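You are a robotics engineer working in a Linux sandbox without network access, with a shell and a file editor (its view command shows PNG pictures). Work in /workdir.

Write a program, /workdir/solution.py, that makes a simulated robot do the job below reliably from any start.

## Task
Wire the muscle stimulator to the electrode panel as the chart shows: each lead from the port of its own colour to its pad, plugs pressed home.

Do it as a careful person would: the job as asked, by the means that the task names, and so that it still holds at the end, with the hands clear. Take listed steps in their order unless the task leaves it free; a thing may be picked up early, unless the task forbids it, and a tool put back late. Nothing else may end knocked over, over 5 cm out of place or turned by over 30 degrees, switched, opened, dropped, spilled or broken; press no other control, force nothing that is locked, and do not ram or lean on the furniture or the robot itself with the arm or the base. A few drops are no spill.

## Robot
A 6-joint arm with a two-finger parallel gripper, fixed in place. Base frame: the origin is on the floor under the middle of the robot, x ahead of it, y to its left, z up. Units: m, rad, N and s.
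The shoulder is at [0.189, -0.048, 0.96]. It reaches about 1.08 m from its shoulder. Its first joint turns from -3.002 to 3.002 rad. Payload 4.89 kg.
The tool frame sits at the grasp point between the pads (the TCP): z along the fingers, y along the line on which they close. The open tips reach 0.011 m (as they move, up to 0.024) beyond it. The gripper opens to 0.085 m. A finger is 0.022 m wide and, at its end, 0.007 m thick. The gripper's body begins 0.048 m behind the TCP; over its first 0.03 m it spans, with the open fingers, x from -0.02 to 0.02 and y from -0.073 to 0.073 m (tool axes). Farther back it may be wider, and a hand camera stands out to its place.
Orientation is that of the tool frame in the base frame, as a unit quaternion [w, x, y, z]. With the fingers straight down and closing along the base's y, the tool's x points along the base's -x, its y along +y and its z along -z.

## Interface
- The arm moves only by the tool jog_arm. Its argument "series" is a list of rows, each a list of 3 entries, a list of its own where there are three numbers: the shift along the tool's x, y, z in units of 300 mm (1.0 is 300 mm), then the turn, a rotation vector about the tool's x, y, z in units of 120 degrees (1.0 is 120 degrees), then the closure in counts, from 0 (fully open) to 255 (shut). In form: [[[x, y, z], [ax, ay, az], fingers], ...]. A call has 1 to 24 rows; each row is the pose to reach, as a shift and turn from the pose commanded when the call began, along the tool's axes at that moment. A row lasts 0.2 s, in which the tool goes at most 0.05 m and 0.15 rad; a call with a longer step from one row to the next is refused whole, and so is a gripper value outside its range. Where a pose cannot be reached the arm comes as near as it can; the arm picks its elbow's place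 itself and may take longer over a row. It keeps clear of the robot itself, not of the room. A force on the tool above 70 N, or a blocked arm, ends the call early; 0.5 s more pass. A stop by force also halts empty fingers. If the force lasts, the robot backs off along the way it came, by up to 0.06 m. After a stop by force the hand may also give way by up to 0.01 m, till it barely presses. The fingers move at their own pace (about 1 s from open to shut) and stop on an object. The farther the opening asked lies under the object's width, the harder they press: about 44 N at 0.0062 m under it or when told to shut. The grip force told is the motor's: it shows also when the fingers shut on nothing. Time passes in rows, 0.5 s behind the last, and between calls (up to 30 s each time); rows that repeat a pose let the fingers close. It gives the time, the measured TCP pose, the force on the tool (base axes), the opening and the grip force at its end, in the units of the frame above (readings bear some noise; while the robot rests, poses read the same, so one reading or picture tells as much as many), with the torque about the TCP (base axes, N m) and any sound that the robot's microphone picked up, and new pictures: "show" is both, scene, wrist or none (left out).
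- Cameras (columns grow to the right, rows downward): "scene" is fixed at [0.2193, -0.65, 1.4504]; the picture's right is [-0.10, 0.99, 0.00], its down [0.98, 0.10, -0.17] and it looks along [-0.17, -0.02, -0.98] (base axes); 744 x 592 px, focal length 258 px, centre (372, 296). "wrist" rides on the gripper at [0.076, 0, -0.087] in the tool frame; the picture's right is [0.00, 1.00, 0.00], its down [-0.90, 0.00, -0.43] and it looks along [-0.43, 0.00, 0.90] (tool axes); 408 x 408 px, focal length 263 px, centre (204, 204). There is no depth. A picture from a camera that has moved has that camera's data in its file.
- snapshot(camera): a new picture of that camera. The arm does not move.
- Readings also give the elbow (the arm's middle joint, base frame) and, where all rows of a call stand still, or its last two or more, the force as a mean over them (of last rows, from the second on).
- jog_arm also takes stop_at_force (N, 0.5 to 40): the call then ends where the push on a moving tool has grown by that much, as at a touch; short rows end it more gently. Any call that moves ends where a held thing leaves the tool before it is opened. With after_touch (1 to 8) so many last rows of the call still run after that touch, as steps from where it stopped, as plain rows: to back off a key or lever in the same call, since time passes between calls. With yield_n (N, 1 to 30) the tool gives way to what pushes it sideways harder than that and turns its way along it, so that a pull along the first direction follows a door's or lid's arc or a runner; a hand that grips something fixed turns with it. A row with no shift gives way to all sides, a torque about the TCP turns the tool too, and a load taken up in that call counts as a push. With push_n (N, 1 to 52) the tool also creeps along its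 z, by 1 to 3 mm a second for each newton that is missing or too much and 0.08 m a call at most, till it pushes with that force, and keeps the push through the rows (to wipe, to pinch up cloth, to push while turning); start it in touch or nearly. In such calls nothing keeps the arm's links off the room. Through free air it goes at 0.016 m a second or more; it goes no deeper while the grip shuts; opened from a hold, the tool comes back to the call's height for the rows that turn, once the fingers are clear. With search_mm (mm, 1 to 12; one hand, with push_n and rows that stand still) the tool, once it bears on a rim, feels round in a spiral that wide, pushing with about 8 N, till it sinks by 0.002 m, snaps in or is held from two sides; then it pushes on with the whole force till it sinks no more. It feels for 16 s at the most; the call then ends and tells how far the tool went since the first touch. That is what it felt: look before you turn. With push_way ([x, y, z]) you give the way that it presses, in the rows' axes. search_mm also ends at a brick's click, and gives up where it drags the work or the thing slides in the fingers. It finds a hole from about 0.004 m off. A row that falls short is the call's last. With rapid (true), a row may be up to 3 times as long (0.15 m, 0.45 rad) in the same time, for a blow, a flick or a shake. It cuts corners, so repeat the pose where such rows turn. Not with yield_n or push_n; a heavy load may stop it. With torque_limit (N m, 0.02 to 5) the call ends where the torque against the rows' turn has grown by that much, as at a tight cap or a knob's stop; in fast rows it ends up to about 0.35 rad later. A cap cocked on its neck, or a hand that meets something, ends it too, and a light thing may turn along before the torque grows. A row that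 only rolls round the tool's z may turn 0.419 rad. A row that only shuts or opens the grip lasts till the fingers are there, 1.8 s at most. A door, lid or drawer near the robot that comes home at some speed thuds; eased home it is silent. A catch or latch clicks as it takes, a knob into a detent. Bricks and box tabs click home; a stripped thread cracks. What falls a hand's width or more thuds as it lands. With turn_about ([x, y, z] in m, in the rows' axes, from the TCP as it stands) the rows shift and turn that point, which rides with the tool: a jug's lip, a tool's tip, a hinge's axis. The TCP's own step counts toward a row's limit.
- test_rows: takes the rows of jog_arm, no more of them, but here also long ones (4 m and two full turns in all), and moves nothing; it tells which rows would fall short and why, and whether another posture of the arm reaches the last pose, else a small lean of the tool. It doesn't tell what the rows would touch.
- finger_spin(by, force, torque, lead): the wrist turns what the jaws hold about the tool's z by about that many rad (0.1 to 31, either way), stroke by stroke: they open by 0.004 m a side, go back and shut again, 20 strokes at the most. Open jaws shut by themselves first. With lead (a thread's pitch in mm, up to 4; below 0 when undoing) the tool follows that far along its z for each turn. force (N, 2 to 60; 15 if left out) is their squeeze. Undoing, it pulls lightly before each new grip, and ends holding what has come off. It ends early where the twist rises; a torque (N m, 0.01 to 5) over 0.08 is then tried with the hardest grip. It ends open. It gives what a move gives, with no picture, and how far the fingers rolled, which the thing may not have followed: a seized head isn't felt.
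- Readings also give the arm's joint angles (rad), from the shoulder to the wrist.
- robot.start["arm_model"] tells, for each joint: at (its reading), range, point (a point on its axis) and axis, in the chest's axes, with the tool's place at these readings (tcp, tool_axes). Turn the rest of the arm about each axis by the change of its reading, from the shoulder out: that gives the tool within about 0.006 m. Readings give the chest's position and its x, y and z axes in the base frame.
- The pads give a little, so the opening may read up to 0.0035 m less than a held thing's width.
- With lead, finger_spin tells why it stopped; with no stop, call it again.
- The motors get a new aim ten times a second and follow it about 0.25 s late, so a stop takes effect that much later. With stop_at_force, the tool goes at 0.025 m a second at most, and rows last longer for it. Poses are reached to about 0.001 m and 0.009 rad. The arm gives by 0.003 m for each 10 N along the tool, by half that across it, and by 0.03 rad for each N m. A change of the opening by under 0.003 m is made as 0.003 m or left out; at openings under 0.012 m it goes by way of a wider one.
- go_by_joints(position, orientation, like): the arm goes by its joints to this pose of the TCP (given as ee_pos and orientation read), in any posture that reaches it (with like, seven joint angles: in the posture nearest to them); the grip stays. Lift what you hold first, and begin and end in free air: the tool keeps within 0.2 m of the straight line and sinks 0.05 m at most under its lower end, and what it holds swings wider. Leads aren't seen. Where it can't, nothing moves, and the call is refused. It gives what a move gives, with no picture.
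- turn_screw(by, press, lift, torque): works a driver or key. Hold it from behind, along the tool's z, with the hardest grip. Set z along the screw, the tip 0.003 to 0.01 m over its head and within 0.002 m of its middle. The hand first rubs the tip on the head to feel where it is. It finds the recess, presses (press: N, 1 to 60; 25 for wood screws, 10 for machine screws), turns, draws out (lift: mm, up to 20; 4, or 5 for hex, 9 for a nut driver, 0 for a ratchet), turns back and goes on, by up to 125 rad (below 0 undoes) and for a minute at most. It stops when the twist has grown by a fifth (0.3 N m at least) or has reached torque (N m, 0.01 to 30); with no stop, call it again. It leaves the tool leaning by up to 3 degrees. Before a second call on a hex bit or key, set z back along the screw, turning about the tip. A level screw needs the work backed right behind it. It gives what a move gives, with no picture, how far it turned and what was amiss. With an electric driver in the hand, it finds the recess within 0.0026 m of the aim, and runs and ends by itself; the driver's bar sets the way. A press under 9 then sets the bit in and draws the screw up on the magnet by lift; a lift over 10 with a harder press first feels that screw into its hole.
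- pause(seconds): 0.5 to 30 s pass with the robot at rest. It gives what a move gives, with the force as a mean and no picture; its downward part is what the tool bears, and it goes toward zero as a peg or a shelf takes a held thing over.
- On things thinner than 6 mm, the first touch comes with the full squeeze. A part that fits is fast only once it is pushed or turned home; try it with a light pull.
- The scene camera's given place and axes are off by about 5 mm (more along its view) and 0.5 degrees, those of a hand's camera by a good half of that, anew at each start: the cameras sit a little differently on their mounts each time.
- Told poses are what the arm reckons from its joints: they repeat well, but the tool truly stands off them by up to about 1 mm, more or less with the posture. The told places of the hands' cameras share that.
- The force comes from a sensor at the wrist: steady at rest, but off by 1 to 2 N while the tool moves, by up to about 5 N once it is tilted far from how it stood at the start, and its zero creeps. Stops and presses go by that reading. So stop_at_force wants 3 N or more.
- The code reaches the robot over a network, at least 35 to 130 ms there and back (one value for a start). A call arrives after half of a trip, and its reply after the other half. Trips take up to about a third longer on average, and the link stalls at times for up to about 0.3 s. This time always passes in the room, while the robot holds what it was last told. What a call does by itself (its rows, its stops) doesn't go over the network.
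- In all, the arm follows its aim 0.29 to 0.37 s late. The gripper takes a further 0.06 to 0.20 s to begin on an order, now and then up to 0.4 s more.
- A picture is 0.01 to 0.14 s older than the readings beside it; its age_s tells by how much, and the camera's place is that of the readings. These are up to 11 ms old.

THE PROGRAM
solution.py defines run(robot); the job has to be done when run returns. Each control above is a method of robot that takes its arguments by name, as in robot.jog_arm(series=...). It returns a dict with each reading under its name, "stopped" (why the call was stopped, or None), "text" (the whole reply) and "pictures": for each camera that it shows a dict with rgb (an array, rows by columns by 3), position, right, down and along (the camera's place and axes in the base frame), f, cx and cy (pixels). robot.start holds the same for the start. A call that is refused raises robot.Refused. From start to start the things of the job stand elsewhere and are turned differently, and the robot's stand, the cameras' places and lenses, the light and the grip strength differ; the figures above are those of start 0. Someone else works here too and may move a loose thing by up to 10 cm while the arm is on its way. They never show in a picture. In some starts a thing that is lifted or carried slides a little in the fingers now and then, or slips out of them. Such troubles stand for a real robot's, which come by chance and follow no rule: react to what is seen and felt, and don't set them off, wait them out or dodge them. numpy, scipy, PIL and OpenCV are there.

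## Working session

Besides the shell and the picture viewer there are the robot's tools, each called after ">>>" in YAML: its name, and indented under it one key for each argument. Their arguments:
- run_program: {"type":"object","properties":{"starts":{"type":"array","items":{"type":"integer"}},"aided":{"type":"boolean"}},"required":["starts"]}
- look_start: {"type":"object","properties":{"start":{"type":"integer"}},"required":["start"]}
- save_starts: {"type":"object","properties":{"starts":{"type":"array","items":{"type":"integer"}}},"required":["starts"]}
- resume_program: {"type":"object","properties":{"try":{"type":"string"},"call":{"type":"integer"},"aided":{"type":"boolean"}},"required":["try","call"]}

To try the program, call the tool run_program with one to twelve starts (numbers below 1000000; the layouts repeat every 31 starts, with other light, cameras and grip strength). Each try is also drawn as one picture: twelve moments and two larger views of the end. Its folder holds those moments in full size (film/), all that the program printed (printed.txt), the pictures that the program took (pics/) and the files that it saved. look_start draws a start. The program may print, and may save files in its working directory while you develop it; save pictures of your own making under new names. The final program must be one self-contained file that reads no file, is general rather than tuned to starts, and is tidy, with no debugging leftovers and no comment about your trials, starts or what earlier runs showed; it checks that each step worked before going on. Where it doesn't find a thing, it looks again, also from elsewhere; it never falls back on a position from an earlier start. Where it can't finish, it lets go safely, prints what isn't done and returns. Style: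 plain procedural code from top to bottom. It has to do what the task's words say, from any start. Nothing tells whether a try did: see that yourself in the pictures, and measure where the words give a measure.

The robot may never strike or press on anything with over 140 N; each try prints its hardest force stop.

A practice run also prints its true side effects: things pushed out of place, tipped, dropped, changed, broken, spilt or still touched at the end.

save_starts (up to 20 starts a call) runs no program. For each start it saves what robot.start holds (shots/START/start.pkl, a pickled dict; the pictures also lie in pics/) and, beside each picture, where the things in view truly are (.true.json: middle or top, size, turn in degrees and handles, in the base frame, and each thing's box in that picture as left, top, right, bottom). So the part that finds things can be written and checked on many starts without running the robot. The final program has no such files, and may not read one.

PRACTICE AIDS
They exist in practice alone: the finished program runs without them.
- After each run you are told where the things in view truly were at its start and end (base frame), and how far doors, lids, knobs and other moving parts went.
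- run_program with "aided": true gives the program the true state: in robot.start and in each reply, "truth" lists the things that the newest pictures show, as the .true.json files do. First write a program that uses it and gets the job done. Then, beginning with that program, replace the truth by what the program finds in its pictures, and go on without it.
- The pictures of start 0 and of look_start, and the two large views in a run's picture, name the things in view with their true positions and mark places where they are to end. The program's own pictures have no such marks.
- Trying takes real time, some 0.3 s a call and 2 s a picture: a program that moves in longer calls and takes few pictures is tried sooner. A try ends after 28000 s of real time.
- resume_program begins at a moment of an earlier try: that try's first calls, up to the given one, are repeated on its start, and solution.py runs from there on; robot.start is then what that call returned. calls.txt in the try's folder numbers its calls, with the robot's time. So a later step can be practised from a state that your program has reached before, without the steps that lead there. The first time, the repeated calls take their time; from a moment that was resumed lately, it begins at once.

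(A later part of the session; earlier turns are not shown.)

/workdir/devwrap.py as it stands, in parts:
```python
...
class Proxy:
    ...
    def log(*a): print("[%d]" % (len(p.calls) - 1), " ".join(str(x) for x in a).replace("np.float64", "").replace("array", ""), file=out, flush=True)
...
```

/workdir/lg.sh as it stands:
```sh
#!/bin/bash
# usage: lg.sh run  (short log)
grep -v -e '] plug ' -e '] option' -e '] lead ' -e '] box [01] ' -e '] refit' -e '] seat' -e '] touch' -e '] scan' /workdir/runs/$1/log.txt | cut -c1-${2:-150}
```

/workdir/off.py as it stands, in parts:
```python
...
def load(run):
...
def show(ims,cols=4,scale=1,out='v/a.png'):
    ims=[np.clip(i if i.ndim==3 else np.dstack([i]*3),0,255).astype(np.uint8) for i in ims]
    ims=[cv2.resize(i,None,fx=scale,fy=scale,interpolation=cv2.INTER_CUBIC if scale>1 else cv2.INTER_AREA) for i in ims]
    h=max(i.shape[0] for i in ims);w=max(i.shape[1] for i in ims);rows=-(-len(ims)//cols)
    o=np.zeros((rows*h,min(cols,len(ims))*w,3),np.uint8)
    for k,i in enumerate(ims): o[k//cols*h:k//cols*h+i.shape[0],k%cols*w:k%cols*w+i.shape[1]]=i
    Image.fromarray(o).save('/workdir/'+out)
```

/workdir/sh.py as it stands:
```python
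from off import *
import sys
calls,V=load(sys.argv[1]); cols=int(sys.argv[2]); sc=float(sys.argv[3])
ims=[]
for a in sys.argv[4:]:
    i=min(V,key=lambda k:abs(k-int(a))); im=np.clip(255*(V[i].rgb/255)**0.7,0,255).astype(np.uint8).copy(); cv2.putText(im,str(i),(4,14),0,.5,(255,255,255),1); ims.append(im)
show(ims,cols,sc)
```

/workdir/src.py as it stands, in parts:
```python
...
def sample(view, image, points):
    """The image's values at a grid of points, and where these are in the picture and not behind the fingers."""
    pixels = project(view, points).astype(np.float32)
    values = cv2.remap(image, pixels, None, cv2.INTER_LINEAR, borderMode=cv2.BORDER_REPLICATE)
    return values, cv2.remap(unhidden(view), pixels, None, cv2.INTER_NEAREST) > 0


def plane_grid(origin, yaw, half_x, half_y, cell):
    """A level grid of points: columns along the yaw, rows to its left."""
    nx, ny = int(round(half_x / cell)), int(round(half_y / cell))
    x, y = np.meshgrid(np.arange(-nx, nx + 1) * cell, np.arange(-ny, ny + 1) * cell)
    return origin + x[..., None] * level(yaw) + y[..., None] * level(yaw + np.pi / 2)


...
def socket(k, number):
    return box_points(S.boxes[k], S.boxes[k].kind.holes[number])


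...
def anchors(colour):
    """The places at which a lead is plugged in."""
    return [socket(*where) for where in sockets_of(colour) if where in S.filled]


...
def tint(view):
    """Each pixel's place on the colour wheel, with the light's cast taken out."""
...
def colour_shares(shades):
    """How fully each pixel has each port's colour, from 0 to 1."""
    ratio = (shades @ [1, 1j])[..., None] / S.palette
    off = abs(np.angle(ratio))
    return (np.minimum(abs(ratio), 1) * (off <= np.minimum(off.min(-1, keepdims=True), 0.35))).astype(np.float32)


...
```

View /workdir/v/a.png

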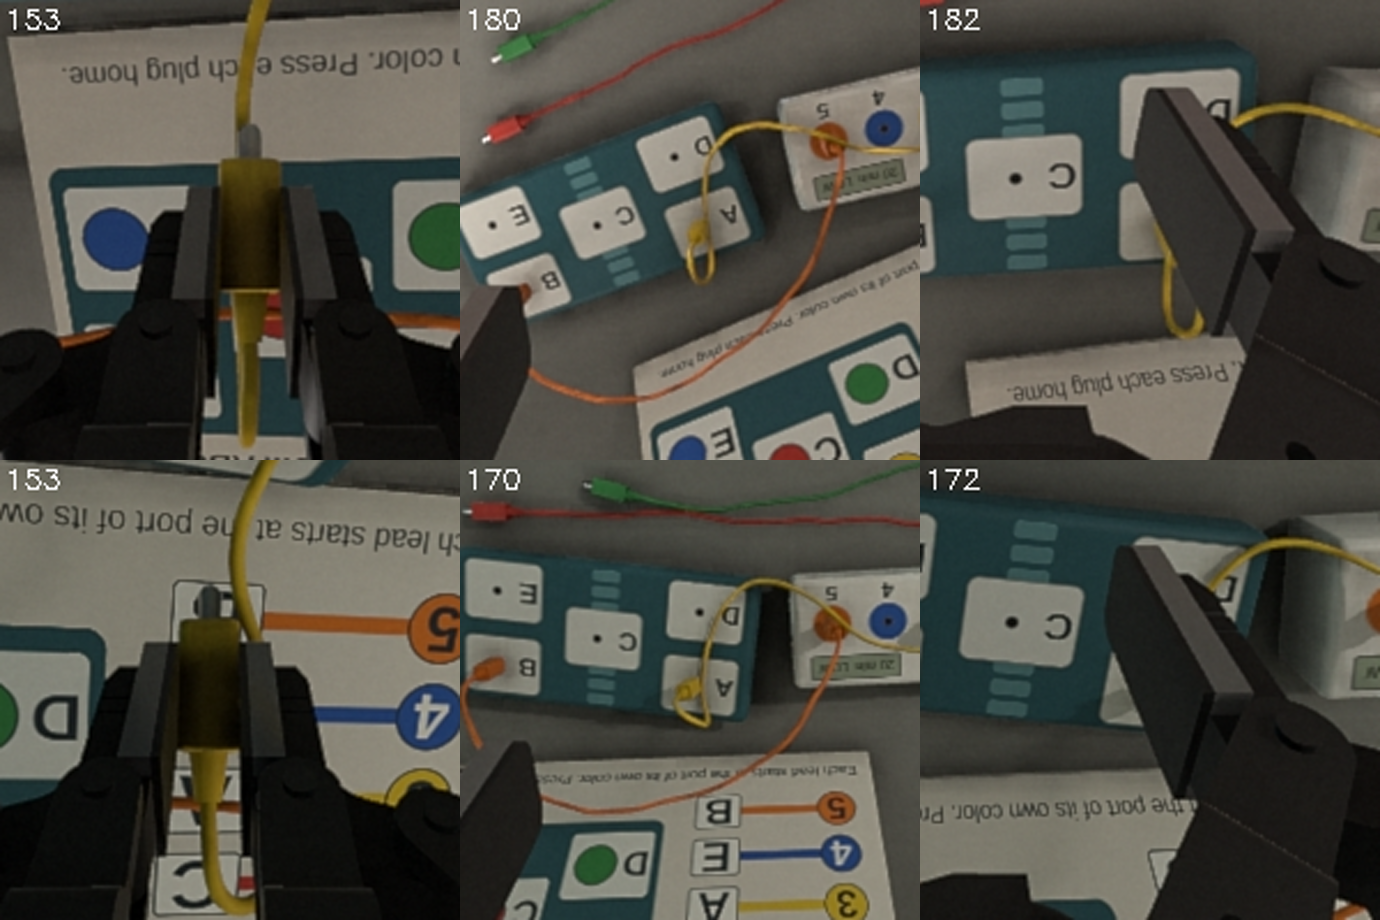

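```bash
cd /workdir && cat > own.py <<'E'
import sys,re; from off import *
from multiprocessing import Pool
names=['green','red','yellow','blue','orange']
def one(run):
    src.log=lambda *a:0
    calls,V=load(run); st=pickle.load(open(f'/workdir/runs/{run}/states.pkl','rb')); L=open(f'/workdir/runs/{run}/log.txt').read().splitlines()
    out=[]; ch=None
    for l in L:
        m=re.match(r'\[(\d+)\] CHOICE (\d) \((\d), (\d)\)',l)
        if m: ch=[int(x) for x in m.groups()]
        m=re.match(r'\[(\d+)\] approach \S+ turn (\S+) run-up (\S+)',l)
        if m: turn,ru=float(m.group(2)),float(m.group(3))
        m=re.match(r'\[(\d+)\] hover',l)
        if m and ch:
            i=int(m.group(1)); k=max(k for k in st if k<i); vars(S).update(pickle.loads(st[k]))
            for b,kind in zip(S.boxes,(STIMULATOR,PANEL)): b.kind=kind
            v=V[i]; c=ch[1]; where=tuple(ch[2:]); hole=socket(*where); h=S.front+turn
            grid=plane_grid(hole+0.002*UP,h,0.012,0.05,0.001); sh,seen=sample(v,tint(v),grid); own=(colour_shares(sh)[...,c]>0.5)&seen
            if where[0]==0: own&=np.linalg.norm(grid-hole,axis=-1)>0.018
            ys=np.nonzero(own.any(1))[0]-50; d=abs(ys).min() if len(ys) else 99
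            nk=min([x for x in st if x>i],default=len(calls)); fin=None
            for n,kk,r in calls[i:nk+6]:
                for t in r.get('truth') or []:
                    if t['name']==names[c]+' plug' and np.linalg.norm((t['centre']-hole)[:2])<0.01: fin=(round(t['centre'][2]-0.786-0.013*(where[0]==0),3),t.get('tilt'))
            out.append((run,i,c,where,len(anchors(c)),turn,ru,d,fin,v.rgb.astype(np.uint8)))
    return out
if __name__=='__main__':
    runs=[d.split('/')[-1] for a in sys.argv[1:] for d in sorted(glob.glob('/workdir/runs/%s*'%a))]
    R=[o for out in Pool(2).imap(one,runs) for o in out]; pickle.dump(R,open('/tmp/own.pkl','wb')); print(len(R))
    for o in R:
        if o[7]<25 and o[3][0]==1 or (o[8] and (o[8][0]>0.0015 or o[8][1]>2)): print(o[:9])
E
OMP_NUM_THREADS=1 python3 own.py 028 034 038 042 | sed 's/np.int64//'
```

```text
421
('028_start23', 52, 4, (0, 4), 0, 0.0, 0.0, 99, (0.001, 3))
('028_start23', 300, 2, (1, 0), 1, 0.0, 0.0, (42), (0.003, 1))
('038_start125', 162, 2, (1, 0), 1, 0.2, 0.0, 99, (0.001, 3))
('038_start142', 176, 2, (1, 0), 1, 0.0, 0.0, 99, (0.001, 3))
('042_start129', 153, 2, (1, 0), 1, 0.0, 0.0, (4), (0.002, 7))
('042_start129', 628, 2, (1, 0), 1, 0.8, 0.025, (5), (0.083, 15))
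('042_start133', 153, 2, (1, 0), 1, 0.2, 0.0, (14), (0.001, 8))
('042_start172', 85, 0, (1, 3), 1, 0.0, 0.0, 99, (0.001, 3))
('042_start172', 217, 4, (0, 4), 0, 0.0, 0.015, 99, (0.003, 3))
('042_start172', 817, 4, (0, 4), 1, 0.0, 0.0, 99, (0.079, 16))
('042_start172', 1094, 0, (1, 3), 1, 0.0, 0.0, 99, (0.005, 4))
('042_start172', 1202, 0, (1, 3), 1, 0.0, 0.0, 99, (0.001, 3))
```

```bash
cd /workdir && python3 - <<'E'
from off import *
R=pickle.load(open('/tmp/own.pkl','rb'))
ims=[]
for o in R:
    if o[2]==2 and o[3]==(1,0) and o[4]==1:
        im=o[9][0:408,50:358].copy(); cv2.putText(im,f"{o[0][-3:]} t{o[5]} r{o[6]} {o[8]}",(2,20),0,0.6,(255,0,255),2); ims.append(im)
print(len(ims)); show(ims[:40],8,0.6)
E
```

```text
41
```

View /workdir/v/a.png

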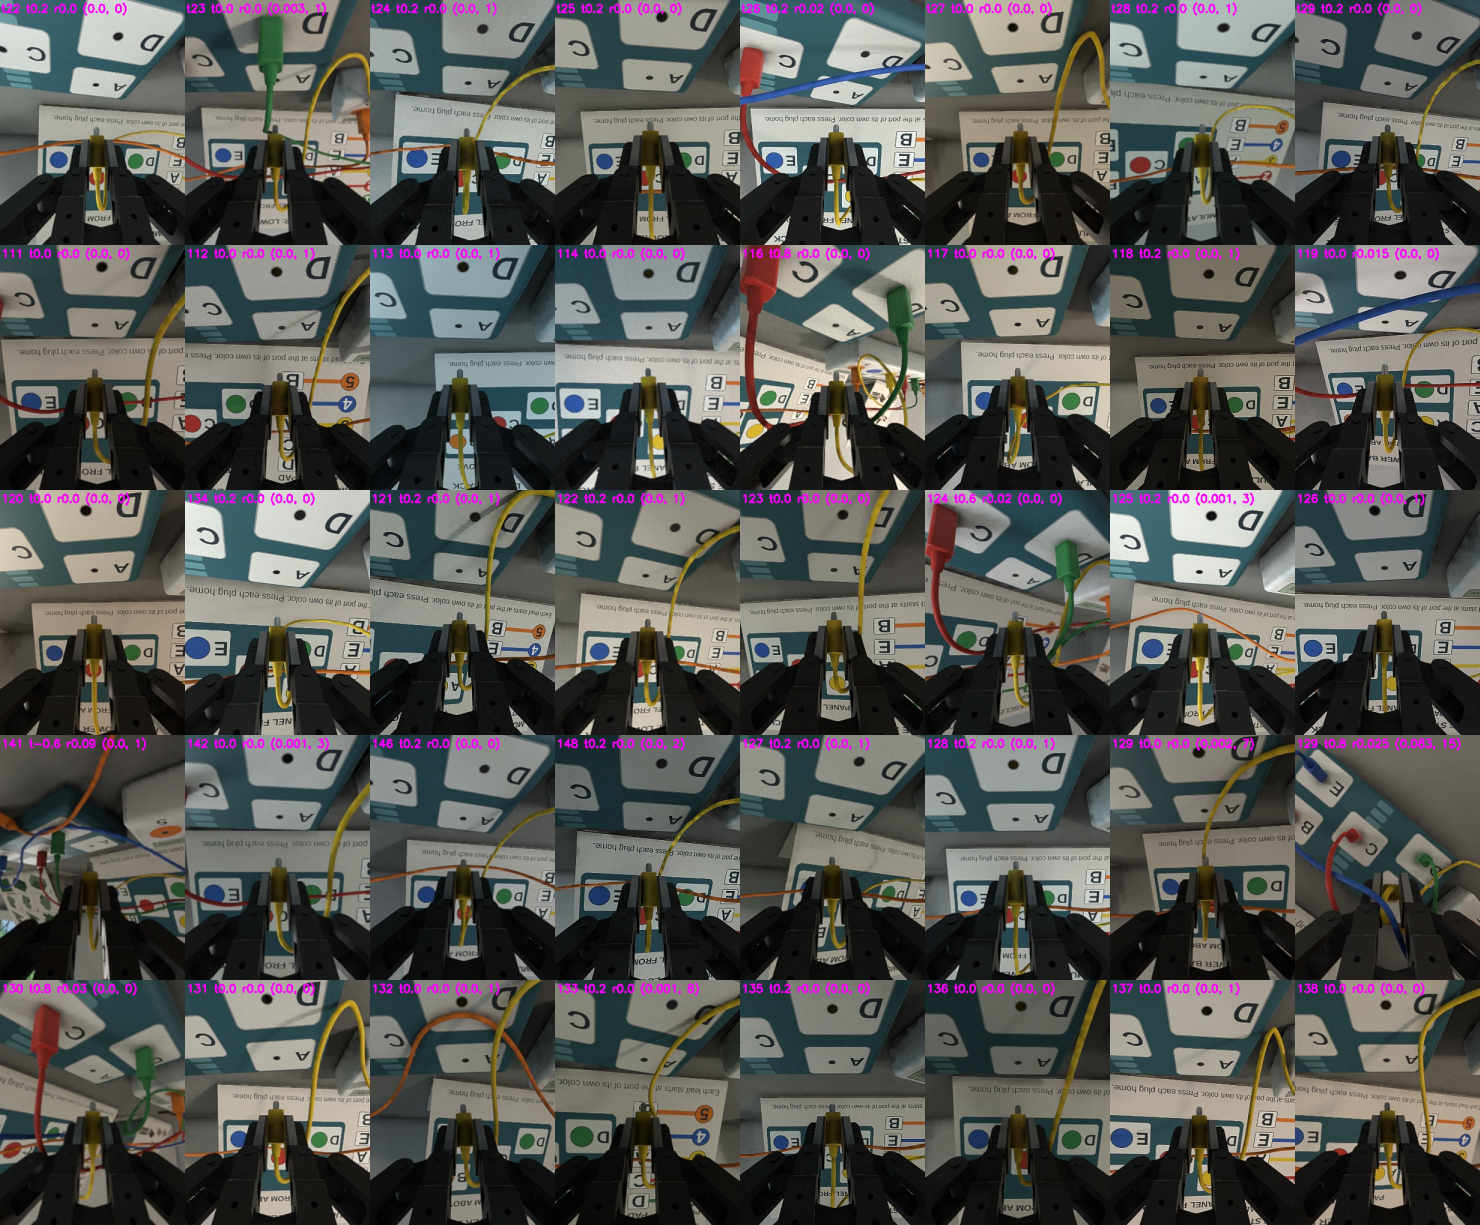

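```bash
cd /workdir && ./lg.sh 042_start172 170 | grep -E "CHOICE|approach|pushed|home|COMB|swept|shift|place|FAILED" | awk -F'[][]' '$2<520' | head -70; grep "lead [0-9]\|option" runs/042_start172/log.txt | cut -c1-60 | head -24; python3 - <<'E'
from off import *
calls,V=load('042_start172'); print([i for i in V if i<300])
E
```

```text
[39] CHOICE 0 (0, 0) (0.785, (0.027), 0.0, 0.0052, (1.5))
[49] approach -6.5 turn 0.0 run-up 0.0 2
[56] pushed -0.0004 True [-3.0, -0.7, 23.6] 0.0135
[64] home 0.0004 [-0.8, 0.0, 5.9] 0.0075
[71] CHOICE 0 (1, 3) (0.785, (0.027), 0.0, 0.0052, (1.5))
[83] approach 0.2 turn 0.0 run-up 0.0 2
[89] pushed 0.0042 False [1.7, 0.0, 23.5] 0.0144
[99] home 0.0009 [0.6, 0.5, 5.7] 0.0069
[110] CHOICE 1 (0, 1) (0.785, (0.027), 0.0, 0.0022, (0.0))
[122] approach 1.6 turn 0.0 run-up 0.0 2
[129] pushed -0.0001 True [-5.2, -0.4, 22.5] 0.0135
[137] home 0.0003 [-0.4, -2.4, 7.1] 0.0075
[144] CHOICE 1 (1, 2) None
[144] shift 1 plan_draw namespace(price=(0.1), pose=([ 0.4343, -0.4705,  0.7638,  9.0154,  0.    ]), gap=0.02, way=(9.015447211031764), near=True)
[151] place [ 0.093  -0.0003 -0.      0.204   0.    ]
[160] CHOICE 1 (1, 2) (0.785, (0.027), 0.0, 0.0052, (1.5))
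[176] approach 0.3 turn 0.0 run-up 0.0 2
[183] pushed 0.0004 True [-1.2, -0.8, 23.7] 0.0135
[191] home 0.0001 [0.3, -2.2, 6.5] 0.0075
[202] CHOICE 4 (0, 4) (0.785, (0.027), 0.0, 0.0022, (0.0))
[214] approach -3.2 turn 0.0 run-up 0.015 2
[219] swept [-0.0005  0.0006 -0.     -0.004  -0.0008] [0.9, -2.2, 1.4] None
[222] pushed 0.0022 False [-7.1, 2.8, 23.0] 0.0135
[232] home 0.0026 [-1.8, -0.6, 7.2] 0.0075
[235] COMB -1 0.0003 [0.2, -2.5, 2.2]
[242] home 0.0024 [-0.9, -1.5, 7.6] 0.0075
[245] COMB 1 0.0002 [0.8, -1.8, 1.6]
[252] home 0.0023 [-0.9, -2.4, 6.2] 0.0075
[255] COMB -1 0.0002 [0.8, -2.0, 1.7]
[262] home 0.0025 [-0.1, -1.8, 5.8] 0.0075
[265] COMB 1 0.0003 [0.2, -2.4, 1.9]
[272] home 0.0026 [-0.5, -1.8, 7.2] 0.0075
[279] CHOICE 4 (1, 1) (0.785, (0.027), 0.0, 0.0022, (0.0))
[291] approach 0.3 turn 0.0 run-up 0.0 2
[298] pushed 0.001 True [-2.4, 0.6, 23.9] 0.0135
[306] home 0.0 [4.2, -1.3, 5.7] 0.0063
[317] CHOICE 2 (0, 2) (0.61, (0.027), 0.0, 0.0052, (3.7))
[329] approach 0.5 turn 0.0 run-up 0.0 2
[336] pushed 0.0004 True [-1.3, -2.9, 23.9] 0.0135
[344] home 0.0002 [-0.6, -0.7, 7.3] 0.0075
[351] CHOICE 2 (1, 0) None
[353] shift 2 plan_pin_lift namespace(lean=0.01, along=(0.02808991914154261), gap=(0.0125), skew=0.0, width=0.003, lift=0.0012, price=(4.213487871231392))
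[363] place [-0.0106 -0.0715 -0.0002  0.7822  0.    ]
[372] CHOICE 2 (1, 0) (0.785, (0.027), 0.0, 0.0022, (0.2))
[386] approach 31.6 turn 0.8 run-up 0.005 2
[390] swept [-0.0008 -0.0001 -0.0003 -0.0016  0.0003] [-0.3, -1.5, 1.5] None
[393] pushed 0.0014 True [-2.7, 0.9, 23.6] 0.0135
[401] home 0.0001 [-0.1, -0.1, 6.1] 0.0081
[412] CHOICE 3 (0, 3) (0.785, (0.027), 0.0, 0.0022, (0.0))
[425] approach 0.2 turn 0.0 run-up 0.0 2
[432] pushed 0.0 True [-6.7, 2.3, 22.8] 0.0135
[440] home 0.0006 [-0.5, -2.2, 6.6] 0.0075
[447] CHOICE 3 (1, 4) None
[449] shift 3 plan_body_lift namespace(lean=0.01, along=-0.014, gap=(0.027), skew=0.0, width=0.014, lift=0.0022, price=(3.423522756480974))
[465] CHOICE 3 (1, 4) None
[467] shift 3 plan_draw namespace(price=(5.701758075210837), pose=([ 0.4432, -0.5365,  0.796 ,  9.0326,  0.    ]), gap=0.02, way=(9.032649320474968), near=True)
[475] place [ 0.0091  0.0827 -0.0126  0.6408  0.    ]
[484] CHOICE 3 (1, 4) (0.61, (0.027), 0.0, 0.0022, (4.3))
[498] approach 0.2 turn 0.0 run-up 0.0 2
[504] pushed 0.0008 True [1.0, -2.1, 21.8] 0.0135
[512] home 0.0002 [-1.0, -0.8, 6.5] 0.0075
[39] lead 0 hidden 0.05
[39] option 0 4.6 namespace(lean=0.785, along=0, gap=(0.027)
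[39] lead 1 hidden 3.35
[39] option 1 35.8 namespace(lean=0.785, along=0, gap=(0.027
[39] lead 2 hidden 6.85
[39] option 2 31.4 namespace(lean=0.785, along=0, gap=(0.027
[39] lead 3 hidden 15.96
[39] option 3 35.8 namespace(lean=0.785, along=0, gap=(0.027
[39] lead 4 hidden 12.46
[39] option 4 26.0 namespace(lean=0.785, along=0, gap=(0.027
[71] option 0 -95.4 namespace(lean=0.785, along=0, gap=(0.02
[71] lead 1 hidden 1.7
[71] option 1 13.1 namespace(lean=0.785, along=0, gap=(0.027
[71] lead 2 hidden 6.55
[71] option 2 31.4 namespace(lean=0.785, along=0, gap=(0.027
[71] lead 3 hidden 9.46
[71] option 3 35.1 namespace(lean=0.785, along=0, gap=(0.027
[71] lead 4 hidden 7.83
[71] option 4 25.5 namespace(lean=0.785, along=0, gap=(0.027
[110] lead 1 hidden 0.05
[110] option 1 -2.1 namespace(lean=0.785, along=0, gap=(0.02
[110] lead 2 hidden 6.55
[110] option 2 31.4 namespace(lean=0.785, along=0, gap=(0.02
[110] lead 3 hidden 8.46
[2, 4, 6, 8, 10, 12, 14, 16, 30, 33, 35, 37, 39, 42, 45, 52, 69, 71, 74, 77, 85, 104, 106, 108, 110, 112, 115, 118, 125, 142, 144, 158, 160, 162, 164, 167, 170, 179, 196, 198, 200, 202, 204, 207, 210, 217, 277, 279, 281, 284, 287, 294]
```

```bash
cd /workdir && python3 sh.py 042_start172 4 0.95 37 104 142 196 204 217 277 519
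```

```text
(no output)
```

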